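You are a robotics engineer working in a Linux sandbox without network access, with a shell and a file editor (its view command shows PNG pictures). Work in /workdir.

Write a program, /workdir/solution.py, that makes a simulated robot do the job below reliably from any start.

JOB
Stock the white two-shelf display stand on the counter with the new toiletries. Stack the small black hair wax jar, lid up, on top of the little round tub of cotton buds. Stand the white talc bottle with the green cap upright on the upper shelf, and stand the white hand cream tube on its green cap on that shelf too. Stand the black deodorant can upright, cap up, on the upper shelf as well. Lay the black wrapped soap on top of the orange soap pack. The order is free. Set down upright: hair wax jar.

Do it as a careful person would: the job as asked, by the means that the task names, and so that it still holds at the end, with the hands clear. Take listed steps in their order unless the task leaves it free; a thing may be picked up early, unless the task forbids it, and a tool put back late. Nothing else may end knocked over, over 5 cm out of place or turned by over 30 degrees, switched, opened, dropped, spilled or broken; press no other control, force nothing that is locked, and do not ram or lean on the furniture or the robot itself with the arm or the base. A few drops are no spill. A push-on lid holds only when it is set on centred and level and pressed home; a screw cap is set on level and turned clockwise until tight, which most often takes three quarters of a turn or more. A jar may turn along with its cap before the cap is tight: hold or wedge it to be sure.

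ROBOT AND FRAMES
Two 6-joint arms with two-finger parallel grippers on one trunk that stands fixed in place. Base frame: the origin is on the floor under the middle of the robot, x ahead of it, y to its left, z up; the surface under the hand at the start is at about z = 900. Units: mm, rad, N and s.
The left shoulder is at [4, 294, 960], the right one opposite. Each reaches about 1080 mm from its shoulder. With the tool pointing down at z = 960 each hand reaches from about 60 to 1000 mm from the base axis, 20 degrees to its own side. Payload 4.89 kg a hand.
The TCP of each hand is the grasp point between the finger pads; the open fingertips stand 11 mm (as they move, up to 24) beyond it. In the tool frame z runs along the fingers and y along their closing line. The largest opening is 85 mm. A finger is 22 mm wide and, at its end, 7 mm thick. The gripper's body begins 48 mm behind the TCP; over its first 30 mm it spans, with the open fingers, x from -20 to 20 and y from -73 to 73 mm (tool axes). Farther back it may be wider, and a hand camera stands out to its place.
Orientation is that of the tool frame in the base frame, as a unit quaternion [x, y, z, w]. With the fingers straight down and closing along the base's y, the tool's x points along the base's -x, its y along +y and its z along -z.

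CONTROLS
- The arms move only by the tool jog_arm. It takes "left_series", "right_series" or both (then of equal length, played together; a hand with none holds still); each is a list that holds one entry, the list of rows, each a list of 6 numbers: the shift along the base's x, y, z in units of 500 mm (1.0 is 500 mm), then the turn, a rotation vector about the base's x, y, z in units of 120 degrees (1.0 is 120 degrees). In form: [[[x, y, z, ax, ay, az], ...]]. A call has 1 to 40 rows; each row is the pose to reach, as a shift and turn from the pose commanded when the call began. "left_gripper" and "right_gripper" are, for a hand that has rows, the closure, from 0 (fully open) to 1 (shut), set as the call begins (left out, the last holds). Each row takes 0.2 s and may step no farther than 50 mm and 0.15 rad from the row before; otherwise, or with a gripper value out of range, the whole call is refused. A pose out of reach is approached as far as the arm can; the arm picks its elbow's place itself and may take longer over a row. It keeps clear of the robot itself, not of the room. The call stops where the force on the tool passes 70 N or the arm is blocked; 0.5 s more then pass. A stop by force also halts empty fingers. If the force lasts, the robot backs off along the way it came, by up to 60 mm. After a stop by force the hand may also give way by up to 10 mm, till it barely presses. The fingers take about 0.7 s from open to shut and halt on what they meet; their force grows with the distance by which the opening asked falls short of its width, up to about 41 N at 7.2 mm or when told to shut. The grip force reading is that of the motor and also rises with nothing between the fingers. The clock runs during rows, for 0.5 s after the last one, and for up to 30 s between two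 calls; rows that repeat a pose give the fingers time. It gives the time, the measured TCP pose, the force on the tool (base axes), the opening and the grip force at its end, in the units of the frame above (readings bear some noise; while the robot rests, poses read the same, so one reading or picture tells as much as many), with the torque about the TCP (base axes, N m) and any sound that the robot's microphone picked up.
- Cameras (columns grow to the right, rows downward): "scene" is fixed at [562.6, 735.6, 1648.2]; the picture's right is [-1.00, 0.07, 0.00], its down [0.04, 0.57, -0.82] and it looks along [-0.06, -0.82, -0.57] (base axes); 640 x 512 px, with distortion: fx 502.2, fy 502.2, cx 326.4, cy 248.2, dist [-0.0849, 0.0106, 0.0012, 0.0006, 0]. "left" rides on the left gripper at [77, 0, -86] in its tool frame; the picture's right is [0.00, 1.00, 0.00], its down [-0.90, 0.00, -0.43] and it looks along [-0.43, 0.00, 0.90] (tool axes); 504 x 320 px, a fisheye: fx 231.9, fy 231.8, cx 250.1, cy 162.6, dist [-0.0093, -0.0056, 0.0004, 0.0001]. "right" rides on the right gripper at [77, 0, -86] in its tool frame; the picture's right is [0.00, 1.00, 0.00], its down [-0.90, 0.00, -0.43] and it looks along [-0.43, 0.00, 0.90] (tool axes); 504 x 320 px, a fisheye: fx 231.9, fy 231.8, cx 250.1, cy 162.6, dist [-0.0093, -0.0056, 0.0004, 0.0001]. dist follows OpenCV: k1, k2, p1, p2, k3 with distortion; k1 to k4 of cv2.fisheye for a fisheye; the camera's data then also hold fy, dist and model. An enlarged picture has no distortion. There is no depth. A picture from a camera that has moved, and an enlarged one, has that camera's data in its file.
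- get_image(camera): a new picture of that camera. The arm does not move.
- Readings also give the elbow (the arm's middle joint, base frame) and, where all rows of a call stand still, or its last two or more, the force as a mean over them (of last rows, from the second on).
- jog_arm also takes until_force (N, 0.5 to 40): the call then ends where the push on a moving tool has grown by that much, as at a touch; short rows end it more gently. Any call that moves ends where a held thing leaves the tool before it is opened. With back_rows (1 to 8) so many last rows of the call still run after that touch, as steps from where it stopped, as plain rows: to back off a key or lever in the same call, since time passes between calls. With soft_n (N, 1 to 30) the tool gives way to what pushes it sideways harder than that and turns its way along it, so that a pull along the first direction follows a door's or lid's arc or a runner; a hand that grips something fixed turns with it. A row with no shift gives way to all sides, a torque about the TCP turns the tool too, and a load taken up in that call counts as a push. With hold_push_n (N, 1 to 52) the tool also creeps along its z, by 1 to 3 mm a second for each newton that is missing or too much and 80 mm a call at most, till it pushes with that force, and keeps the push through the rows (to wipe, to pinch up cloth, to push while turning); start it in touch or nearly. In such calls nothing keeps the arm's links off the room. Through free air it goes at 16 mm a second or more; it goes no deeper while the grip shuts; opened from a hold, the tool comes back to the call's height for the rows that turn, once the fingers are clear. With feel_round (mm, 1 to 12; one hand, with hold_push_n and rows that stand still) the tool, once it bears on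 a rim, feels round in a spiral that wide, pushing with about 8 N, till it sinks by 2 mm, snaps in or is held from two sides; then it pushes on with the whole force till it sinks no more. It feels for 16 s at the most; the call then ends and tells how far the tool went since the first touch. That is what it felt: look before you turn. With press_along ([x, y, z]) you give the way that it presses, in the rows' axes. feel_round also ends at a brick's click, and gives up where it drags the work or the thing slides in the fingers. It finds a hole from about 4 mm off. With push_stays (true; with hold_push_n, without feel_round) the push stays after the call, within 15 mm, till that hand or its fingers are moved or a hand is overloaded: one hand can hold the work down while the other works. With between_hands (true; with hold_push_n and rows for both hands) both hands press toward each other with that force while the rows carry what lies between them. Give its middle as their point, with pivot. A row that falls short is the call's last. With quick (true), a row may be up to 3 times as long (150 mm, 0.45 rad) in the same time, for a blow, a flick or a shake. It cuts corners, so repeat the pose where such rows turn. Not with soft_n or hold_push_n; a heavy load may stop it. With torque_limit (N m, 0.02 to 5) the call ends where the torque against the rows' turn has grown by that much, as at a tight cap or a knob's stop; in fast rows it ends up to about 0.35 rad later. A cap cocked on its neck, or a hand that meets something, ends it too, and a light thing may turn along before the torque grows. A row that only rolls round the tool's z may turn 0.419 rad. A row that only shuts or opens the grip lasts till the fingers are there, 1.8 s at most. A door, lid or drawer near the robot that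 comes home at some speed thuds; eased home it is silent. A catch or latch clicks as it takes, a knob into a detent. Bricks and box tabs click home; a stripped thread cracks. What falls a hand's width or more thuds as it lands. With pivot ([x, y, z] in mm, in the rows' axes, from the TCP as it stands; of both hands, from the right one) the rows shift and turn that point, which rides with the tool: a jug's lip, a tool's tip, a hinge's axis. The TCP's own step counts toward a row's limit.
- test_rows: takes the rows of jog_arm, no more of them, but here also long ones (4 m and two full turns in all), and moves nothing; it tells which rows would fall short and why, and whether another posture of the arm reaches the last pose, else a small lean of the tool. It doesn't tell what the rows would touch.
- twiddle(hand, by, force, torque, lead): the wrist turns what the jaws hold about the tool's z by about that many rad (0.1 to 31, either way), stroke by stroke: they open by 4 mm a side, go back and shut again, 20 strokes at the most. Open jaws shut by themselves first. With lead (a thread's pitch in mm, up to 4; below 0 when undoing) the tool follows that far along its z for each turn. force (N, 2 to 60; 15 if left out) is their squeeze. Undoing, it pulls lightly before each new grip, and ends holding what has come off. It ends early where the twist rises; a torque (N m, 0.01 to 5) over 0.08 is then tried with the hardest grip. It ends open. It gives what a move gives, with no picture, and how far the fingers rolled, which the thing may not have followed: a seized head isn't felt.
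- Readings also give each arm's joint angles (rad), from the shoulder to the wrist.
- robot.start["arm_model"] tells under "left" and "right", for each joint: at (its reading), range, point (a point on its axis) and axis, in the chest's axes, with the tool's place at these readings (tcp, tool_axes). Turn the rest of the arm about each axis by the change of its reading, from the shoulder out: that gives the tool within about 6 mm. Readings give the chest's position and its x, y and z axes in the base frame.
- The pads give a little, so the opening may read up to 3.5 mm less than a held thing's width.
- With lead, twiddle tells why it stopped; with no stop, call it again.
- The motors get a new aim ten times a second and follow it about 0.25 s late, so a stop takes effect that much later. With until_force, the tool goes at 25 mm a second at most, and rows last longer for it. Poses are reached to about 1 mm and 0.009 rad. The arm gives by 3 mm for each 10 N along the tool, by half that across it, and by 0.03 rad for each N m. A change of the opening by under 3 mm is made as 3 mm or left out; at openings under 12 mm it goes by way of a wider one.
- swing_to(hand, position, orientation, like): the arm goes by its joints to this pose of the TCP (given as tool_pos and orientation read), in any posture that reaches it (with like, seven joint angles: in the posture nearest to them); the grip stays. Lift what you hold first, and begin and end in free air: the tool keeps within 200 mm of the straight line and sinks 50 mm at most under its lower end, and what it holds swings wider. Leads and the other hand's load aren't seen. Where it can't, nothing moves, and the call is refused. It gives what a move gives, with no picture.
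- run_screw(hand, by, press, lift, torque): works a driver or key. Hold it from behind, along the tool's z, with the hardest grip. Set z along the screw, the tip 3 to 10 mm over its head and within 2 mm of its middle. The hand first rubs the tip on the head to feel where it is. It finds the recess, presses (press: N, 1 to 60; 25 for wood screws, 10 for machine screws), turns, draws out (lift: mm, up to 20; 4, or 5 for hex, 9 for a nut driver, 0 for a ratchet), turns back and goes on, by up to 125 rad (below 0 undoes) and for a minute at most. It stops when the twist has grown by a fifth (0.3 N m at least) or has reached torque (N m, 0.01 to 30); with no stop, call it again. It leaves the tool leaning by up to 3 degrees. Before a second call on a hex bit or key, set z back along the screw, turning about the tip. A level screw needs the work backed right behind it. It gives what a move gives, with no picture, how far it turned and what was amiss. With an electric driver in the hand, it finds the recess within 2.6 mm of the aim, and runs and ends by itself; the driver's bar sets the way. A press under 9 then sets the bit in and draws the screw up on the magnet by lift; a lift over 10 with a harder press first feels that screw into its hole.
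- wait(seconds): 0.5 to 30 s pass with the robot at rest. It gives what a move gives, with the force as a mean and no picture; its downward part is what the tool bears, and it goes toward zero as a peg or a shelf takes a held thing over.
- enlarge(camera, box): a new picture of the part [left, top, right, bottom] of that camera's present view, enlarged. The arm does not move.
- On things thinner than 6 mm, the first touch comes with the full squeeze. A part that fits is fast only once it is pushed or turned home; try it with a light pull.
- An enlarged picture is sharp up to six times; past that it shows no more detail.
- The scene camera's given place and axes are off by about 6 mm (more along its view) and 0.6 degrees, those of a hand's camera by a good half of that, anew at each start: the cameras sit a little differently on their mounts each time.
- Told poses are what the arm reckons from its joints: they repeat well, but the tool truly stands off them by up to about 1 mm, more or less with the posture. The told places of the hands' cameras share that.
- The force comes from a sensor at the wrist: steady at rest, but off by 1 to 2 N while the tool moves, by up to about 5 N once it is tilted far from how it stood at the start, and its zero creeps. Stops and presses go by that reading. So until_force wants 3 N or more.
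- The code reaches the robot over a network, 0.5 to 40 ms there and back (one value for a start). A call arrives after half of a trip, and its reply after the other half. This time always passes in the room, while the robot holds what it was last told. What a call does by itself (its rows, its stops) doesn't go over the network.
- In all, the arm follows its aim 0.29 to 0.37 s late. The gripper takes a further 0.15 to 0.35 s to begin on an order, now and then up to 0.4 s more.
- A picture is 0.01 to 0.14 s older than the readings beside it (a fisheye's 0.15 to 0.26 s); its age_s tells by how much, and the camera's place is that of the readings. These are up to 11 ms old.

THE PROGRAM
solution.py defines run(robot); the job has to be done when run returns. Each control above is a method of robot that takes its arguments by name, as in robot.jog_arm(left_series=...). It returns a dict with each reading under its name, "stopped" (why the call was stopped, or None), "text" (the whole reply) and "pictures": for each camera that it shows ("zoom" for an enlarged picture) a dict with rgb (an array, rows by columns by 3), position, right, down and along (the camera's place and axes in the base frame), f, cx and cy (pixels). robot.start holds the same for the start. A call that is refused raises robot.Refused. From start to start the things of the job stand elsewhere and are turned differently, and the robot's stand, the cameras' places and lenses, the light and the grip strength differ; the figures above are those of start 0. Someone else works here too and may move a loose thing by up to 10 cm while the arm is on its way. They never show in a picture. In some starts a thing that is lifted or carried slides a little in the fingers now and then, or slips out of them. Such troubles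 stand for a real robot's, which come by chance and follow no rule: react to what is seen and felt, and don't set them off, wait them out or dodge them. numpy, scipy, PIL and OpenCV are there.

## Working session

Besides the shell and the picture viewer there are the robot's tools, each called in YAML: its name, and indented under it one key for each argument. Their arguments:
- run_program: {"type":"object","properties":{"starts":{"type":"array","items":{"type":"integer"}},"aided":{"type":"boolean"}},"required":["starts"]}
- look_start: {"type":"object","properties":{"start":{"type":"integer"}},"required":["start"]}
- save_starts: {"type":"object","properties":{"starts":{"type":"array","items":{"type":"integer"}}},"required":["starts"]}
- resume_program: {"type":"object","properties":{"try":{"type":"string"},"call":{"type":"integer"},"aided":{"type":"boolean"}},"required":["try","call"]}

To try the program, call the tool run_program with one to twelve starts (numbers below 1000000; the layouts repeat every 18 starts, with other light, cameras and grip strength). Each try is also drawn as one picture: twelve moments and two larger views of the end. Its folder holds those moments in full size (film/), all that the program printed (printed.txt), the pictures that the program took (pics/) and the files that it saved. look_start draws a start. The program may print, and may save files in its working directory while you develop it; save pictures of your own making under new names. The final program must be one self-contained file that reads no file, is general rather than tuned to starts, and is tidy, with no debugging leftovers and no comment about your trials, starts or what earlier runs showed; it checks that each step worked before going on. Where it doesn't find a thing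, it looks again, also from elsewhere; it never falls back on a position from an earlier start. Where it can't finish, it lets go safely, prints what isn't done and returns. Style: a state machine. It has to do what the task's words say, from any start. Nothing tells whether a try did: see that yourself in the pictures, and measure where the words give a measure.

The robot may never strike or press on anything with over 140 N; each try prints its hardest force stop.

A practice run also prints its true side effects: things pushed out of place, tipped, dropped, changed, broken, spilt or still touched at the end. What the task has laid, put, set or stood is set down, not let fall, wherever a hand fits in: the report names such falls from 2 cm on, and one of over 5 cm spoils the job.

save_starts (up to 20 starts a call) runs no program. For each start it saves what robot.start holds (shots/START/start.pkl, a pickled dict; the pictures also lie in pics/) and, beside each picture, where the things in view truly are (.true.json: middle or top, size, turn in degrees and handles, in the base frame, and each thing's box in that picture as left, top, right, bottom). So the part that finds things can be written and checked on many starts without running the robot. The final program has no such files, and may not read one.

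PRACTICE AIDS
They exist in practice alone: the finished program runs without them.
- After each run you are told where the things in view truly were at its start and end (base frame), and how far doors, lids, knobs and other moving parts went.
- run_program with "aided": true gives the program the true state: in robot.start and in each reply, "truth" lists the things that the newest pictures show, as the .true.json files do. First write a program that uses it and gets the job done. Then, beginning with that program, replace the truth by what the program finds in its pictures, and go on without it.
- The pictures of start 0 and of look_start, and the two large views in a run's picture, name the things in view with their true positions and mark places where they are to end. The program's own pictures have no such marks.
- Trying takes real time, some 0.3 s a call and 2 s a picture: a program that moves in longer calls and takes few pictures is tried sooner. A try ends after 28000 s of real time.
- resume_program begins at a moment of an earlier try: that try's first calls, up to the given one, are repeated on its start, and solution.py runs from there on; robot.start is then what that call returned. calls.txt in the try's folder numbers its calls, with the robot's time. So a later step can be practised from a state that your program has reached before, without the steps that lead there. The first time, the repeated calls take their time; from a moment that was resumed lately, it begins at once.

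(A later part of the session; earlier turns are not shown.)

```bash
cd /workdir && ls && wc -l src/*.py solution.py && cmp solution.py prog.py && echo same
```

```text
__pycache__
dev
pics
prog.py
runs
shots
solution.py
src
start0
    94 src/a_geometry.py
   204 src/b_things.py
   141 src/c_arms.py
   345 src/d_planning.py
   309 src/e_vision.py
   169 src/g_body.py
   277 src/h_machine.py
  1539 solution.py
  3078 total
same
```

```bash
cd /workdir && cat src/a_geometry.py src/b_things.py src/c_arms.py
```

```text
"""Stocks the two-shelf display stand: a state machine over model-based vision and grasp planning."""
import collections
import functools
import heapq
import itertools
from dataclasses import dataclass, field, replace

import cv2
import numpy as np
from scipy.ndimage import gaussian_filter1d, maximum_filter1d
from scipy.spatial.transform import Rotation

HANDS = ("left", "right")
COUNTER_Z = 900.0
UP = np.array([0.0, 0.0, 1.0])
SLIDING = ((1, 0, 0, 0), (0, 1, 0, 0))


# ---------------------------------------------------------------- poses (4 x 4, mm and degrees)

def frame(position=(0, 0, 0), rotation=None):
    pose = np.eye(4)
    pose[:3, 3] = position
    if rotation is not None:
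        pose[:3, :3] = rotation
    return pose


def turn(axis, degrees):
    return frame(rotation=Rotation.from_euler(axis, degrees, degrees=True).as_matrix())


def shifted(pose, by):
    moved = np.array(pose)
    moved[..., :3, 3] += by
    return moved


def apply(pose, points):
    """Points (n x 3) taken through one pose or through a stack of poses."""
    return points @ np.swapaxes(pose[..., :3, :3], -1, -2) + pose[..., None, :3, 3]


def grid_points(*axes):
    return np.stack(np.meshgrid(*axes, indexing="ij"), axis=-1).reshape(-1, len(axes)).astype(float)


def spread(places, poses):
    """Each of the poses shifted to each of the places."""
    result = np.tile(poses, (len(places), 1, 1, 1))
    result[:, :, :3, 3] += places[:, None]
    return result.reshape(-1, 4, 4)


def tool_pose(position, heading=0.0, tilt=0.0):
    """Fingers raised by `tilt` from straight down towards `heading`, their closing line level."""
    return frame(position) @ turn("z", heading) @ turn("y", 180.0 - tilt)


def heading_of(vector):
    return float(np.degrees(np.arctan2(vector[1], vector[0])))


def lean_of(pose):
    return float(np.degrees(np.arccos(np.clip(pose[2, 2], -1, 1))))


def is_lying(pose):
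    return abs(pose[2, 2]) < 0.7


def difference(start, end):
    """The shift and the rotation vector that lead from one pose to another, in base axes."""
    return end[:3, 3] - start[:3, 3], Rotation.from_matrix(end[:3, :3] @ start[:3, :3].T).as_rotvec()


def angle_between(start, end):
    return float(np.degrees(np.linalg.norm(difference(start, end)[1])))


def interpolate(waypoints, step, angle=0.1):
    """Poses along straight legs through the waypoints, the first one left out."""
    poses = []
    for start, end in zip(waypoints, waypoints[1:]):
        shift, rotvec = difference(start, end)
        count = int(max(1, np.ceil(np.linalg.norm(shift) / step), np.ceil(np.linalg.norm(rotvec) / angle)))
        shares = np.arange(1, count + 1)[:, None] / count
        leg = np.tile(np.eye(4), (count, 1, 1))
        leg[:, :3, :3] = Rotation.from_rotvec(shares * rotvec).as_matrix() @ start[:3, :3]
        leg[:, :3, 3] = start[:3, 3] + shares * shift
        poses.append(leg)
    return np.concatenate(poses)


# ---------------------------------------------------------------- the things, their shapes and their colours

BLACK, GREY, WHITE, WOOD, ORANGE, GREEN, PALE_GREEN, PURPLE, UNSEEN = range(9)
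WOOD_TONE = np.array([0.12, -0.17])     # the counter's redness and blueness against white


@dataclass(frozen=True, eq=False)
class Kind:
    """A thing's shape in its own frame: origin under its middle, z up, x along its longer side.

    Each part is convex: a stack of rounded rectangles (z, half x, half y, corner radius).
    """
    name: str
    parts: tuple
    colours: tuple          # bands from the origin on: (where it ends, the share of each colour)
    mark: tuple             # the point by which it is spotted, and the colours there
    rests: tuple            # the ways in which it can lie, standing first
    symmetry: int = 180     # it looks the same after this turn about z; 0 for round things
    band_axis: int = 2

    @property
    def height(self):
        return self.parts[-1][-1][0]

    def section(self, z):
        """Half x, half y and corner radius at a height."""
        rings = np.array(sorted(ring for part in self.parts for ring in part))
        return [float(np.interp(z, rings[:, 0], rings[:, k])) for k in (1, 2, 3)]


def disc(z, radius):
    return z, radius, radius, radius


def ring_points(ring, count):
    z, a, b, radius = ring
    angle = (np.arange(count) + 0.5) * 2 * np.pi / count
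    cos, sin = np.cos(angle), np.sin(angle)
    return np.c_[np.sign(cos) * (a - radius) + radius * cos, np.sign(sin) * (b - radius) + radius * sin,
                 np.full(count, z)]


def lying(height, roll=0.0, rise=0.0):
    """Rests on its side with its own z towards +x, its foot's middle at `height`."""
    return frame((0, 0, height)) @ turn("y", 90.0 - rise) @ turn("z", roll)


STANDING = np.eye(4)

TALC = Kind("talc bottle",
            (((0, 33, 21, 19), (2, 35, 23, 20), (122, 35, 23, 20), (130, 31, 22, 19), disc(140, 18)),
             (disc(141, 22), disc(166, 22))),
            ((70, {WHITE: 7, WOOD: 3}), (140, {WHITE: 9, WOOD: 1}), (166, {PALE_GREEN: 18, GREEN: 1, WHITE: 1})),
            ((0, 0, 155), PALE_GREEN, GREEN), (STANDING, lying(23.5, 90), lying(35)))
TUBE = Kind("hand cream tube",
            ((disc(0, 19), disc(21, 19)),
             (disc(21, 19), (50, 20.5, 19, 19), (75, 23, 14, 14)),
             ((75, 23, 14, 14), (107, 29, 2, 2), (140, 31, 1, 1))),
            ((32, {GREEN: 5, PALE_GREEN: 3, BLACK: 1, WOOD: 1}), (65, {GREEN: 4, PALE_GREEN: 2, WHITE: 2, WOOD: 2}),
             (140, {WHITE: 14, WOOD: 4, PALE_GREEN: 1, GREEN: 1})),
            ((0, 0, 20), GREEN, PALE_GREEN), (STANDING, lying(20, 90, -4)))
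JAR = Kind("hair wax jar",
           ((disc(0, 23), disc(3, 23.5), disc(24, 23.5), disc(38, 17.5)), (disc(38, 21), disc(58, 21))),
           ((40, {BLACK: 9, GREY: 1}), (58, {BLACK: 6, GREY: 4})),
           ((0, 0, 29), BLACK), (STANDING, lying(23.5, 0, -2), lying(58, 0, -90)), symmetry=0)
CAN = Kind("deodorant can",
           ((disc(0, 23), disc(3, 24.5), disc(128, 24.5)),),
           ((44, {BLACK: 8, GREY: 2}), (82, {PURPLE: 7, BLACK: 3}), (128, {BLACK: 9, GREY: 1})),
           ((0, 0, 64), BLACK, PURPLE), (STANDING, lying(24.5)), symmetry=0)
SOAP = Kind("wrapped soap",
            (((16, 55, 31, 1), (18, 55, 31, 1)),
             ((0, 39, 26, 5), (9, 41, 30.5, 8), (27, 41, 30.5, 8), (34, 39, 26, 5))),
            ((20, {WHITE: 7, BLACK: 2, GREY: 1}), (40, {WHITE: 5, BLACK: 3, GREY: 2}), (60, {BLACK: 7, GREY: 2, WHITE: 1})),
            ((48, 0, 20), BLACK), (STANDING,), band_axis=0)
PACK = Kind("orange soap pack",
            (((16, 50, 27.5, 1), (18, 50, 27.5, 1)),
             ((0, 35, 21, 5), (7, 41, 26.5, 8), (27, 41, 26.5, 8), (34, 35, 21, 5))),
            ((25, {ORANGE: 8, WOOD: 2}), (34, {ORANGE: 6, WOOD: 2, WHITE: 2})),
            ((30, 0, 25), ORANGE), (STANDING,))
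TUB = Kind("cotton bud tub",
           ((disc(0, 25), disc(3, 27.5), disc(58, 27.5), disc(66, 23)), (disc(69, 26), disc(85, 26))),
           ((85, {WHITE: 9, GREY: 1}),),
           ((0, 0, 40), WHITE), (STANDING,), symmetry=0)
JUICE = Kind("juice bottle",
             (((0, 37, 37, 18), (165, 37, 37, 18), disc(205, 19)), (disc(219, 20.5), disc(236, 20.5))),
             ((205, {ORANGE: 6, WOOD: 3, WHITE: 1}), (236, {ORANGE: 1})),
             ((0, 0, 228), ORANGE), (STANDING,), symmetry=90)
SODA = Kind("soda can", ((disc(0, 33), disc(122, 33)),),
            ((121, {GREEN: 3, PALE_GREEN: 3, WOOD: 3, WHITE: 1}), (122, {WHITE: 8, GREY: 1, PALE_GREEN: 1})),
            ((0, 0, 70), GREEN, PALE_GREEN), (STANDING,), symmetry=0)
KINDS = (JUICE, SODA, CAN, TALC, TUBE, PACK, SOAP, TUB, JAR)


def middle(kind, pose):
    return apply(pose, np.array([[0, 0, kind.height / 2]]))[..., 0, :]


def displacement(kind, start, end):
    return float(np.linalg.norm(middle(kind, end) - middle(kind, start)))


def reversed_pose(kind, pose):
    """The pose with the thing's foot and top exchanged."""
    return pose @ frame(kind.height * UP) @ turn("x", 180)


def board(x, y, z):
    """A box between the given bounds, as (pose, parts)."""
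    half = (x[1] - x[0]) / 2, (y[1] - y[0]) / 2, 0.0
    return frame((np.mean(x), np.mean(y), 0)), (((z[0], *half), (z[1], *half)),)


# The stand's frame: origin under the middle of its base, x towards its back.
LOWER_SHELF, UPPER_SHELF, STAND_TOP = 12.0, 274.0, 400.0
SHELF_FRONT, SHELF_BACK, SHELF_SIDE = -60.0, 88.0, 288.0
STAND_BOARDS = (board((-100, 100), (-300, 300), (0, LOWER_SHELF)),
                board((SHELF_FRONT, SHELF_BACK), (-SHELF_SIDE, SHELF_SIDE), (UPPER_SHELF - 12, UPPER_SHELF)),
                board((SHELF_FRONT, 100), (SHELF_SIDE, 300), (0, STAND_TOP)),
                board((SHELF_FRONT, 100), (-300, -SHELF_SIDE), (0, STAND_TOP)),
                board((SHELF_BACK, 100), (-300, 300), (0, STAND_TOP)))
STAND_EDGES = [((-100, -300, 0), (-100, 300, 0)), ((100, -300, STAND_TOP), (100, 300, STAND_TOP)),
               ((SHELF_FRONT, -280, UPPER_SHELF - 12), (SHELF_FRONT, 280, UPPER_SHELF - 12)),
               *(edge for y in (-300, 300) for edge in (((-100, y, LOWER_SHELF), (SHELF_FRONT, y, LOWER_SHELF)),
                                                        ((SHELF_FRONT, y, LOWER_SHELF), (SHELF_FRONT, y, STAND_TOP)),
                                                        ((SHELF_FRONT, y, STAND_TOP), (100, y, STAND_TOP))))]
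WALL = board((140, 400), (-2000, 2000), (-900, 2000))
COUNTER = board((200, 1500), (-2000, 2000), (0, COUNTER_Z))
UNEXPLORED = board((300, 1500), (-2000, 2000), (0, 1330))
TRUNK = (board((-150, 170), (-520, 520), (0, 800)), board((-125, -45), (-40, 40), (0, 2000)))


class Obstacle:
    """A placed shape, widened by the doubt about its place."""

    def __init__(self, pose, parts, doubt=0.0):
        self.inverse = np.linalg.inv(pose)
        self.parts = [np.array(part, float) for part in parts]
        self.doubt = doubt

    def distance(self, points):
        x, y, z = np.moveaxis(points @ self.inverse[:3, :3].T + self.inverse[:3, 3], -1, 0)
        nearest = np.inf
        for rings in self.parts:
            a, b, radius = (np.interp(z, rings[:, 0], rings[:, k]) for k in (1, 2, 3))
            across = corner_distance(np.abs(x) - a + radius, np.abs(y) - b + radius) - radius
            nearest = np.minimum(nearest, corner_distance(across, np.maximum(rings[0, 0] - z, z - rings[-1, 0])))
        return nearest - self.doubt

    def hit(self, origin, rays):
        """How many times each ray's length lies between the origin and the parts' boxes."""
        origin = self.inverse[:3, :3] @ origin + self.inverse[:3, 3]
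        rays = rays @ self.inverse[:3, :3].T + 1e-9
        nearest = np.inf
        for rings in self.parts:
            a, b = rings[:, 1:3].max(axis=0)
            low, high = ([-a, -b, rings[0, 0]] - origin) / rays, ([a, b, rings[-1, 0]] - origin) / rays
            enter, leave = np.minimum(low, high).max(axis=-1), np.maximum(low, high).min(axis=-1)
            nearest = np.minimum(nearest, np.where((enter < leave) & (enter > 0), enter, np.inf))
        return nearest


def corner_distance(u, v):
    return np.where((u > 0) & (v > 0), np.hypot(u, v), np.maximum(u, v))


def slices(part, spacing):
    """A part's rings at even heights from its foot to its top."""
    rings = np.array(part, float)
    heights = np.linspace(rings[0, 0], rings[-1, 0], 2 + int((rings[-1, 0] - rings[0, 0]) / spacing))
    return np.c_[(heights, *(np.interp(heights, rings[:, 0], rings[:, k]) for k in (1, 2, 3)))]


@functools.cache
def hull_corners(part):
    return np.concatenate([ring_points(ring, 24) for ring in part])


@functools.cache
def skin(kind):
    """A few points that span a thing's surface."""
    return np.concatenate([ring_points(ring, 8) for part in kind.parts for ring in slices(part, 30)])


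@functools.cache
def patches(kind):
    """Points spread evenly over a thing's surface, their normals, and their colour bands."""
    around = ring_points(disc(0, 1), 10)
    points, normals = [], []
    for part in kind.parts:
        rings = slices(part, 12)
        for lower, upper in zip(rings, rings[1:]):
            z, a, b, radius = (lower + upper) / 2
            points.append(np.clip(1.4 * around, -1, 1) * [a - radius, b - radius, 0] + radius * around + z * UP)
            slope = np.abs(around[:, :2]) @ (lower - upper)[1:3] / (upper[0] - lower[0])
            normals.append((around + slope[:, None] * UP) / np.hypot(1, slope)[:, None])
        for (z, a, b, _), way in ((part[0], -UP), (part[-1], UP)):
            points += [around * [a, b, 0] * share + z * UP for share in (0.35, 0.7, 0.92)]
            normals += [np.tile(way, (len(around), 1))] * 3
    points, normals = np.concatenate(points), np.concatenate(normals)
    outside = Obstacle(STANDING, kind.parts).distance(points + 6 * normals) > 1
    bands = np.searchsorted([end for end, _ in kind.colours], np.abs(points[:, kind.band_axis]))
    return points[outside], normals[outside], bands[outside]


# ---------------------------------------------------------------- the arms as spheres

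MAX_GAP = 85.0
SAG = 30.0      # the room wished under a load, which may slide in the fingers
# Edges of an open finger that the hand's camera sees, in the tool frame with y counted from the pad.
FINGER_EDGES = (((-11, 0.1, -22), (-11, 0.1, 4)), ((-6, 0.1, 11), (6, 0.1, 11)), ((11, 5.9, 0), (11, 5.9, 5)),
                ((9.6, 1, 9.6), (9.6, 5, 9.6)), ((9.6, 1.5, 9.6), (9.6, 4.5, 9.6)))


def other_hand(hand):
    return HANDS[1 - HANDS.index(hand)]


def fingertip(gap):
    return np.sqrt(57.0 ** 2 - (gap / 2 - 5.0) ** 2) - 32.0


def hand_boxes(pose, gap):
    """The palm and the fingers, as they hide things from a camera."""
    side, tip = gap / 2, fingertip(gap)
    boxes = [board((-22, 22), (-75, 75), (-80, -47))]
    for sign in (-1, 1):
        boxes += [board((-14, 14), np.sort(sign * np.array([side - 3, side + 11])), (-50, tip + 2)),
                  board((-20, 20), np.sort(sign * np.array([side - 4, side + 34])), (-50, tip - 27))]
    return [Obstacle(pose @ place, parts) for place, parts in boxes]


def hand_spheres(gap):
    """Rows of (x, y, z, radius, wished clearance) in the tool frame, at a finger opening."""
    side, tip = gap / 2, fingertip(gap)
    rows = [(x, s * (side + 3.5), tip - back, 3.5, 6) for x in (-7.5, 7.5) for s in (-1, 1) for back in (3.5, 19, 34)]
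    for s in (-1, 1):
        rows += [(0, s * (side + 10), tip - 27, 9, 8), (0, s * (side + 14), tip - 46, 13, 8),
                 (0, s * (0.6 * side + 30), -62, 18, 10), (0, s * 38, -84, 22, 10)]
        rows += [(x, s * 18, -57, 9, 6) for x in (-11, 11)]
        rows += [(-48, s * 10, z, 14, 10) for z in (-92, -118)]
    rows += [(x, 0, -57, 9, 6) for x in (-11, 11)]
    rows += [(83, 0, -98, 23, 10), (55, 0, -108, 10, 10)]
    rows += [(0, 0, -112, 40, 10)] + [(0, 0, z, 43, 20) for z in (-145, -180, -215, -250, -268)]
    return np.array(rows, float)


class Arm:
    """Closed-form kinematics of one arm in its elbow-up posture, from the robot's own model."""

    def __init__(self, start, hand):
        model = start["arm_model"][hand]
        point = np.array(model["point"]) + start["chest position"]
        axis = np.array(model["axis"])
        tcp = np.array(model["tcp"]) + start["chest position"]
        self.hand = hand
        self.side = 1.0 if hand == "left" else -1.0
        self.base = point[0]
        self.upper = np.linalg.norm(np.cross(point[3] - point[1], axis[1]))
        self.fore = np.linalg.norm(np.cross(point[4] - point[3], axis[1]))
        self.offset = abs((point[6] - point[0]) @ axis[1])
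        self.link = abs((point[6] - point[5]) @ axis[5])
        self.tool = abs((tcp - point[5]) @ axis[6])

    def posture(self, poses):
        """For a stack of tool poses: ease (1 well inside the joints' limits, under 0 outside them),
        the tool's roll, and the ends and radius of each link."""
        along = poses[:, :3, 2]
        wrist = poses[:, :3, 3] - self.tool * along
        out = wrist - self.base
        radial = np.maximum(np.hypot(out[:, 0], out[:, 1]), self.offset + 1)
        pan = np.arctan2(out[:, 1], out[:, 0]) + self.side * np.arcsin(self.offset / radial)
        ahead = np.c_[np.cos(pan), np.sin(pan), 0 * pan]
        normal = np.c_[-np.sin(pan), np.cos(pan), 0 * pan]
        link = np.cross(along, normal)
        square = np.linalg.norm(link, axis=1)
        link /= np.maximum(square, 1e-6)[:, None]
        knuckle = wrist - self.link * link
        far, high = np.sum((knuckle - self.base) * ahead, axis=1), knuckle[:, 2] - self.base[2]
        reach = np.hypot(far, high)
        spread = (reach ** 2 + self.upper ** 2 - self.fore ** 2) / (2 * reach * self.upper)
        lift = np.arctan2(high, far) + np.arccos(np.clip(spread, -1, 1))
        elbow = self.base + self.upper * (np.cos(lift)[:, None] * ahead + np.sin(lift)[:, None] * UP)
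        across = poses[:, :3, 0]
        roll = np.arctan2(np.sum(np.cross(-link, across) * along, axis=1), -np.sum(link * across, axis=1))
        ease = np.min([(self.upper + self.fore - 6 - reach) / 30, (reach - 170) / 80, (far - 20) / 80,
                       (square - 0.25) / 0.25, (3.02 - np.abs(roll)) / 0.2, (radial - 170) / 60,
                       (1.9 - np.abs(pan)) / 0.3, (np.sum(link * ahead, axis=1) + 0.6) / 0.4], axis=0)
        inward = -self.side * normal
        links = [(self.base + 135 * inward, elbow + 135 * inward, 58), (elbow + 150 * inward, elbow, 62),
                 (elbow, knuckle - 127 * inward, 44), (knuckle - 147 * inward, knuckle, 43), (knuckle, wrist, 43)]
        return ease, roll, links

    def spheres(self, poses, gap):
        """Centres (poses x spheres x 3), radii and wished clearances of the hand and the links."""
        own = hand_spheres(gap)
        centres, radii, wishes = [apply(poses, own[:, :3])], [own[:, 3]], [own[:, 4]]
        for (start, end, radius), count in zip(self.posture(poses)[2], (7, 3, 10, 5, 3)):
            shares = np.linspace(0, 1, count)[None, :, None]
            centres.append(start[:, None] + shares * (end - start)[:, None])
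            radii.append(np.full(count, radius))
            wishes.append(np.full(count, 30.0))
        return np.concatenate(centres, axis=1), np.concatenate(radii), np.concatenate(wishes)

    def obstacles(self, pose, margin=0.0):
        """The resting arm, for the other one to keep clear of."""
        links = [(start[0], end[0], radius) for start, end, radius in self.posture(pose[None])[2]]
        links.append((*apply(pose, np.array([[0, 0, -230.0], [0, 0, -50.0]])), 80))
        links.append((self.base - 150 * UP, self.base, 80))
        return [rod(start, end, radius + margin) for start, end, radius in links]

    def comfort(self, poses, gap, obstacles, load=None):
        """For each pose, the tightest clearance as a share of the wished one; under 0 it collides."""
        poses = poses.reshape(-1, 4, 4)
        result = self.posture(poses)[0]
        live = np.flatnonzero(result > 0)
        if not len(live):
            return result
        centres, radii, wishes = self.spheres(poses[live], gap)
        hand = len(hand_spheres(gap))
        if load is not None:
            carried = apply(poses[live], load)
            below = np.min([obstacle.distance(carried - SAG * UP) for obstacle in obstacles], axis=(0, 2))
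            result[live] = np.minimum(result[live], np.maximum(0.5, 1.2 + below / 20))
            centres = np.concatenate([carried, centres], axis=1)
            radii, wishes = np.r_[np.zeros(len(load)), radii], np.r_[np.full(len(load), 10.0), wishes]
            hand += len(load)
        room = np.min([obstacle.distance(centres) for obstacle in obstacles], axis=0)
        for start, end, radius in self.posture(poses[live])[2][:3] + [(self.base - 200 * UP, self.base, 80)]:
            room[:, :hand] = np.minimum(room[:, :hand], segment_distance(centres[:, :hand], start, end) - radius - 35)
        result[live] = np.minimum(result[live], np.min((room - radii) / wishes, axis=1))
        return result


def rod(start, end, radius):
    length = np.linalg.norm(end - start)
    rotation = Rotation.align_vectors([(end - start) / length], [UP])[0].as_matrix()
    return Obstacle(frame(start, rotation), ((disc(-radius, radius), disc(length + radius, radius)),))


def segment_distance(points, start, end):
    start, span = np.atleast_2d(start)[:, None], np.atleast_2d(end - start)[:, None]
    share = np.clip(np.sum((points - start) * span, axis=-1) / np.sum(span * span, axis=-1), 0, 1)
    return np.linalg.norm(points - start - share[..., None] * span, axis=-1)
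```

```bash
cd /workdir && cat src/d_planning.py
```

```text
# ---------------------------------------------------------------- planning

LEAST_COMFORT = 0.35


@dataclass(frozen=True, eq=False)
class Task:
    """Where a thing goes and how it may be held; the grips are given in the thing's own frame."""
    kind: Kind
    wording: str
    headings: tuple         # (heading of the fingers, cost)
    tilts: tuple            # best first, as are the heights and the setbacks
    heights: tuple
    setbacks: tuple
    onto: Kind = None       # None: onto the upper shelf
    slot: float = 0.0       # the wished place along the upper shelf
    aside: bool = False

    def detour(self):
        """The task of moving the thing, by any grip, to a free spot of the counter."""
        return replace(self, onto=None, aside=True, tilts=(90, 75, 105, 60, 120, 45, 135, 30, 150, 0),
                       heights=(self.heights[0], 0.5 * self.kind.height, 0.3 * self.kind.height), setbacks=(3, 9, 14))


ANY_HEADING = tuple((heading, 0.0) for heading in range(0, 360, 15))
TASKS = (
    Task(TALC, "talc bottle upright on the upper shelf", ((0, 0), (180, 0), (90, 0.3), (270, 0.3)),
         (60, 70, 50, 80, 90), (100, 112, 88), (7, 12), slot=-180),
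    Task(TUBE, "hand cream tube on its cap on the upper shelf", ((90, 0), (270, 0), (0, 0.1), (180, 0.1)),
         (50, 55, 45, 62, 70, 80, 90), (52, 60, 46), (3, 8, 12), slot=-60),
    Task(CAN, "deodorant can upright on the upper shelf", ANY_HEADING,
         (70, 62, 80, 90, 55), (68, 78, 58), (6, 9, 12), slot=70),
    Task(JAR, "hair wax jar on the cotton bud tub", ANY_HEADING,
         (40, 45, 35, 50, 62, 75), (32, 36, 26), (2, 6, 10), onto=TUB),
    Task(SOAP, "wrapped soap on the orange soap pack", ((0, 0), (180, 0)),
         (32, 38, 26, 44), (26, 28), (2, 10), onto=PACK),
)
ORDER = {task.kind: task for task in TASKS}


@dataclass
class Grip:
    hand: str
    inside: np.ndarray      # the tool's pose in the thing's frame
    width: float
    cost: float

    @property
    def opening(self):
        return min(MAX_GAP, self.width + 32)

    def resembles(self, other):
        return self.hand == other.hand and angle_between(self.inside, other.inside) < 17


@dataclass
class Placing:
    pose: np.ndarray        # the thing's resting pose
    entry: np.ndarray       # tool poses from free air to just above the place
    tool: np.ndarray        # the tool's pose when the thing rests
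    exit: np.ndarray
    merit: float

    def shifted(self, by):
        return Placing(*(shifted(poses, by) for poses in (self.pose, self.entry, self.tool, self.exit)), self.merit)


@dataclass
class World:
    stand: np.ndarray = None
    things: dict = field(default_factory=dict)

    def places(self, kind):
        """Points on the counter, the shelves and the things where a thing may rest."""
        upper = grid_points(np.arange(SHELF_FRONT, SHELF_BACK, 10), np.arange(-SHELF_SIDE, SHELF_SIDE, 10), [UPPER_SHELF])
        if kind is TUB:
            return apply(self.stand, upper)
        lower = grid_points(np.arange(-430, 170, 10), np.arange(-500, 501, 10), [0])
        lower[np.all(np.abs(lower[:, :2]) < [100, 300], axis=1), 2] = LOWER_SHELF
        places = [apply(self.stand, np.r_[lower, upper])]
        base = ORDER[kind].onto if kind in ORDER else None
        if base in self.things:
            places.append(apply(self.things[base], grid_points(range(-30, 31, 10), [-10, 0, 10], [base.height])))
        return np.concatenate(places)

    def contents(self, without=()):
        """The stand and the things."""
        if self.stand is None:
            return []
        boards = [Obstacle(self.stand @ pose, parts, 3.0 * (k > 0)) for k, (pose, parts) in enumerate(STAND_BOARDS)]
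        return boards + [Obstacle(pose, kind.parts, 5.0) for kind, pose in self.things.items() if kind not in without]

    def obstacles(self, without=()):
        behind = Obstacle(*UNEXPLORED) if self.stand is None else Obstacle(self.stand @ WALL[0], WALL[1], 3.0)
        return [Obstacle(*part) for part in (COUNTER, *TRUNK)] + [behind] + self.contents(without)

    def knows(self, task):
        return task.kind in self.things and (task.onto is None or task.onto in self.things)

    def is_stacked(self, task, share):
        """Whether the thing's middle is on its base, within this share of the way to the base's rim."""
        if task.onto is None or not self.knows(task):
            return False
        x, y, z = (np.linalg.inv(self.things[task.onto]) @ self.things[task.kind])[:3, 3]
        return abs(z - task.onto.height) < 6 and np.hypot(*np.divide((x, y), task.onto.section(10)[:2])) < share

    def fulfils(self, task):
        if not self.knows(task) or lean_of(self.things[task.kind]) > 10:
            return False
        if task.onto:
            return self.is_stacked(task, 0.45)
        x, _, z = (np.linalg.inv(self.stand) @ self.things[task.kind])[:3, 3]
        return abs(z - UPPER_SHELF) < 6 and x > SHELF_FRONT + 20


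def backed(pose, back, up=0.0, aside=0.0):
    """A tool pose moved level against its heading, upwards and to its left."""
    left = pose[:3, 1] * [1, 1, 0] / max(np.hypot(*pose[:2, 1]), 1e-6)
    return shifted(pose, up * UP + aside * left - back * np.cross(left, UP))


def withdrawn(pose, by):
    return shifted(pose, -by * pose[..., :3, 2])


def load_points(kind, inside):
    return apply(np.linalg.inv(inside), skin(kind))


class Planner:
    """Chooses grips, places and routes that keep the arms and their loads clear of everything known."""
    STANDOFF = 90.0
    LIFT = 34.0
    HOVER = 34.0
    ENTRIES = ((100, 76, 0), (130, 56, 0), (100, 76, 60), (100, 76, -60), (130, 15, 0))

    def __init__(self, arms, world, tool_of):
        self.arms, self.world, self.tool_of = arms, world, tool_of
        self.random = np.random.default_rng(0)

    def obstacles(self, hand, without=(), other_parked=False):
        other = other_hand(hand)
        resting = self.arms[other].obstacles(parked(other) if other_parked else self.tool_of(other), 25.0)
        return self.world.obstacles(without) + resting

    def grips(self, task, hand):
        """The task's grips that the hand can take on the thing where it is, with their merit, best first."""
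        kind, pose, arm = task.kind, self.world.things[task.kind], self.arms[hand]
        others, own = self.obstacles(hand, (kind,), other_parked=True), [Obstacle(pose, kind.parts)]
        groups = {}
        for (heading, cost), *ranked in itertools.product(task.headings, enumerate(task.tilts),
                                                          enumerate(task.heights), enumerate(task.setbacks)):
            ranks, (tilt, height, setback) = zip(*ranked)
            inside = turn("z", heading) @ tool_pose((-setback, 0, height), 0, tilt)
            width = 2 * kind.section(height - 8)[0 if heading % 180 == 90 else 1]
            groups.setdefault(round(width), []).append(Grip(hand, inside, width, cost + 0.025 * sum(ranks)))
        found = []
        for group in groups.values():
            tools = pose @ np.array([grip.inside for grip in group])
            width, opening = group[0].width, group[0].opening
            comfort = np.where(tools[:, 2, 2] < -0.15, 1.0, -1.0)
            checks = [(tools, width + 10, others), (tools, opening, others + own),
                      (shifted(tools, self.LIFT * UP), width, others)]
            checks += [(withdrawn(tools, share * self.STANDOFF), opening, others + own) for share in (1, 0.6, 0.3)]
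            for poses, gap, obstacles in checks:
                live = comfort > LEAST_COMFORT
                comfort[live] = np.minimum(comfort[live], arm.comfort(poses[live], gap, obstacles))
            slant = np.abs(tools[:, 2, 1])
            roll = np.abs(arm.posture(tools)[1])
            found += [(value - grip.cost - 0.6 * side - 0.04 * twist, grip)
                      for value, grip, side, twist in zip(comfort, group, slant, roll) if value > LEAST_COMFORT]
        return sorted(found, key=lambda item: -item[0])

    def goals(self, task, grip):
        """Resting poses for the thing that would fulfil the task, each with its cost."""
        if task.aside:
            return self.free_spots(task.kind, grip)
        level = self.world.stand @ turn("z", -heading_of(np.cross(grip.inside[:3, 1], UP)))
        if task.onto is None:
            return [(frame(apply(self.world.stand, np.array([[x, y, UPPER_SHELF]]))[0], level[:3, :3]) @ turn("z", yaw),
                     0.003 * abs(y - task.slot) + 0.002 * abs(yaw) + 0.005 * (10 - x))
                    for x in (10, -10) for y in np.arange(-220, 221, 20) for yaw in (0, -15, 15, -30, 30)]
        base = self.world.things[task.onto]
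        top = base[:3, 3] + task.onto.height * UP
        if task.onto.symmetry == 0:
            return [(frame(top, level[:3, :3]) @ turn("z", yaw), 0.002 * abs(yaw)) for yaw in range(-50, 51, 10)]
        return [(frame(top) @ turn("z", heading_of(base[:3, 0]) + flip + yaw), 0.015 * abs(yaw))
                for flip in (0, 180) for yaw in (0, -8, 8, -16, 16, -30, 30, -50, 50)]

    def free_spots(self, kind, grip):
        """Resting poses on the open counter, standing ones and those with room around them cheapest."""
        spots = apply(self.world.stand, grid_points(np.arange(-340, -190, 45), np.arange(-380, 381, 60), [0]))
        room = np.min([other.distance(spots + 20 * UP) for other in self.world.contents((kind,))], axis=0)
        tool = self.world.things[kind] @ grip.inside
        costs = 0.004 * np.maximum(170 - room, 0) + 0.0008 * np.linalg.norm(spots - tool[:3, 3], axis=1)
        goals = []
        for rank, rest in enumerate(kind.rests):
            rest = shifted(rest, -middle(kind, rest) * [1, 1, 0])
            rolls = [rest @ turn("z", roll) for roll in range(0, 360, kind.symmetry or 15)]
            rest = min(rolls, key=lambda pose: abs((pose @ grip.inside)[2, 1]) + (pose @ grip.inside)[2, 2])
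            if (rest @ grip.inside)[2, 2] < -0.15:
                for turned in (turn("z", yaw) @ rest for yaw in range(0, 360, 30)):
                    effort = 0.6 * rank + 0.001 * angle_between(tool, turned @ grip.inside)
                    goals += [(shifted(turned, spots[k]), costs[k] + effort) for k in np.argsort(costs)[:14]]
        return goals

    def placing(self, task, grip, start=None):
        """The best way to set the held thing down and get the hand clear, or None.

        With a start, only places count to which there is a route from there.
        """
        kind, arm = task.kind, self.arms[grip.hand]
        others, load = self.obstacles(grip.hand, (kind,), other_parked=True), load_points(kind, grip.inside)
        goals = self.goals(task, grip)
        if not goals:
            return None
        tools = np.array([goal for goal, _ in goals]) @ grip.inside
        comfort = np.minimum(1.0, arm.comfort(shifted(tools, self.HOVER * UP), grip.width, others, load))
        apart = self.obstacles(grip.hand, (kind, task.onto), other_parked=True)
        live = comfort > LEAST_COMFORT
        comfort[live] = np.minimum(comfort[live], arm.comfort(tools[live], grip.opening, apart))
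        merits = np.where(comfort > LEAST_COMFORT, comfort - [cost for _, cost in goals], -np.inf)
        best, unreached = None, 0
        for k in np.argsort(-merits)[:12]:
            if merits[k] == -np.inf or (best and best.merit >= merits[k]) or unreached > 2:
                break
            tool, hover = tools[k], shifted(tools[k], self.HOVER * UP)
            placed = apart + [Obstacle(goals[k][0], kind.parts)]
            entries = [[backed(hover, *offset), hover] for offset in self.ENTRIES]
            exits = [[withdrawn(tool, 110)], [backed(tool, 15, 20), backed(tool, 130, 35)]]
            way_in, entry = max(((min(1.0, self.along(arm, way, grip.width, others, load)), way) for way in entries),
                                key=lambda item: item[0])
            way_out, exit_ = max(((min(1.0, self.along(arm, [tool] + way, grip.opening, placed)), way) for way in exits),
                                 key=lambda item: item[0])
            worst = min(comfort[k], way_in, way_out)
            if worst < LEAST_COMFORT or (best and best.merit >= worst - goals[k][1]):
                continue
            if start is None or self.route(grip.hand, start, entry[0], grip.width, others, load):
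                best = Placing(goals[k][0], np.array(entry), tool, np.array(exit_), worst - goals[k][1])
            else:
                unreached += 1
        return best

    def best_grip(self, task, refused):
        """The grip that is best both for taking the thing and for setting it down, or None."""
        offers = sorted((offer for hand in HANDS for offer in self.grips(task, hand)
                         if not any(offer[1].resembles(other) for other in refused)), key=lambda item: -item[0])
        best, best_total, known = None, -np.inf, {}
        for merit, grip in offers:
            if merit + 1.0 <= best_total or len(known) > 40:
                break
            alike = (grip.hand, round(grip.width), *np.round([*grip.inside[2, 2:], np.hypot(*grip.inside[:2, 3])], 2))
            if alike not in known:
                known[alike] = self.placing(task, grip)
            if known[alike] and merit + known[alike].merit > best_total:
                best, best_total = grip, merit + known[alike].merit + 0.05
        return best

    def plan(self, task):
        """The best grip for which there is a route to the thing and a route on with it, or None."""
        refused = []
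        while len(refused) < 6 and (grip := self.best_grip(task, refused)):
            hand, tool = grip.hand, self.world.things[task.kind] @ grip.inside
            if (self.route(hand, self.tool_of(hand), withdrawn(tool, self.STANDOFF), grip.opening,
                           self.obstacles(hand, other_parked=True))
                    and self.placing(task, grip, shifted(tool, self.LIFT * UP))):
                return grip
            refused.append(grip)
        return None

    def best_of(self, hand, ways, gap, obstacles, load=None):
        """The first of the ways that is comfortable, else the least tight one."""
        return max(ways, key=lambda way: min(1.0, self.along(self.arms[hand], way, gap, obstacles, load)))

    @staticmethod
    def along(arm, waypoints, gap, obstacles, load=None):
        """The least comfort on the legs through the waypoints."""
        poses = interpolate(waypoints, 14.0, 0.06)
        ease, roll, _ = arm.posture(np.concatenate([waypoints[0][None], poses]))
        if ease[1:].min() <= 0 or np.abs(np.diff(roll)).max() > 0.6:
            return -10.0
        return float(arm.comfort(poses, gap, obstacles, load).min())

    def route(self, hand, start, goal, gap, obstacles, load=None):
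        """Waypoints from the start (left out) to the goal, or None. A load is kept low where it can be."""
        arm = self.arms[hand]
        nodes = np.array([start, goal, *self.vias(start, goal, load is None)])
        comfort = arm.comfort(nodes, gap, obstacles, load)
        places, turns = nodes[:, :3, 3], nodes[:, :3, :3]
        level = np.linalg.norm(places[:, None, :2] - places[:, :2], axis=2)
        rise = np.abs(places[:, None, 2] - places[:, 2])
        angle = np.arccos(np.clip((np.einsum("aij,bij->ab", turns, turns) - 1) / 2, -1, 1))
        height = (places[:, None, 2] + places[:, 2]) / 2 - places[:, 2].min()
        cost = 60 + 120 * angle + (np.hypot(level, rise) if load is None else level * (1 + height / 50) + rise)
        haste, legs = 1.5 if load is None else 1.15, {}
        for wished, budget in ((1.2, 60), (0.7, 150), (LEAST_COMFORT, 400)):
            usable = comfort >= wished
            usable[1] = True
            queue, parents = [(0.0, 0.0, 0, None)], {}
            while queue and len(legs) < budget:
                _, spent, node, parent = heapq.heappop(queue)
                if node in parents:
                    continue
                if parent is not None:
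                    if (parent, node) not in legs:
                        legs[parent, node] = self.along(arm, nodes[[parent, node]], gap, obstacles, load)
                    if legs[parent, node] < min(wished, comfort[parent] - 0.1, comfort[node] - 0.1):
                        continue
                parents[node] = parent
                if node == 1:
                    path = [1]
                    while parents[path[-1]] != 0:
                        path.append(parents[path[-1]])
                    return list(nodes[path[::-1]])
                for other in np.flatnonzero(usable):
                    total = spent + cost[node, other]
                    heapq.heappush(queue, (total + haste * cost[other, 1] * (other != 1), total, int(other), node))
        return None

    def vias(self, start, goal, empty):
        """Poses that a route may pass: above, below and behind its ends, and scattered over the counter."""
        def raised(pose, z):
            return shifted(pose, (z - pose[2, 3]) * UP)

        low = min(start[2, 3], goal[2, 3])
        levels = [z for z in low + np.array([0, 50, 110, 180, 260, 350]) if z < 1450]
        poses = [raised(end, z) for end in (start, goal, backed(goal, 45), backed(goal, 100), backed(start, 90))
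                 for z in levels]
        poses += [shifted(pose, start[:3, 3] - goal[:3, 3]) for pose in (shifted(goal, z * UP) for z in (0, 100))]
        rotvec = difference(start, goal)[1]
        for _ in range(50):
            place = self.random.uniform((330, -500, low), (680, 500, max(1400, low)))
            if empty:
                poses.append(tool_pose(place, self.random.uniform(-170, 170), self.random.choice([0, 25])))
            else:
                between = Rotation.from_rotvec(self.random.choice([0, 0.5, 1]) * rotvec).as_matrix() @ start[:3, :3]
                poses.append(frame(place) @ turn("z", self.random.uniform(-120, 120)) @ frame(rotation=between))
        return poses


def parked(hand):
    side = 1 if hand == "left" else -1
    return tool_pose((300, side * 620, 1380), side * 20, 10)
```

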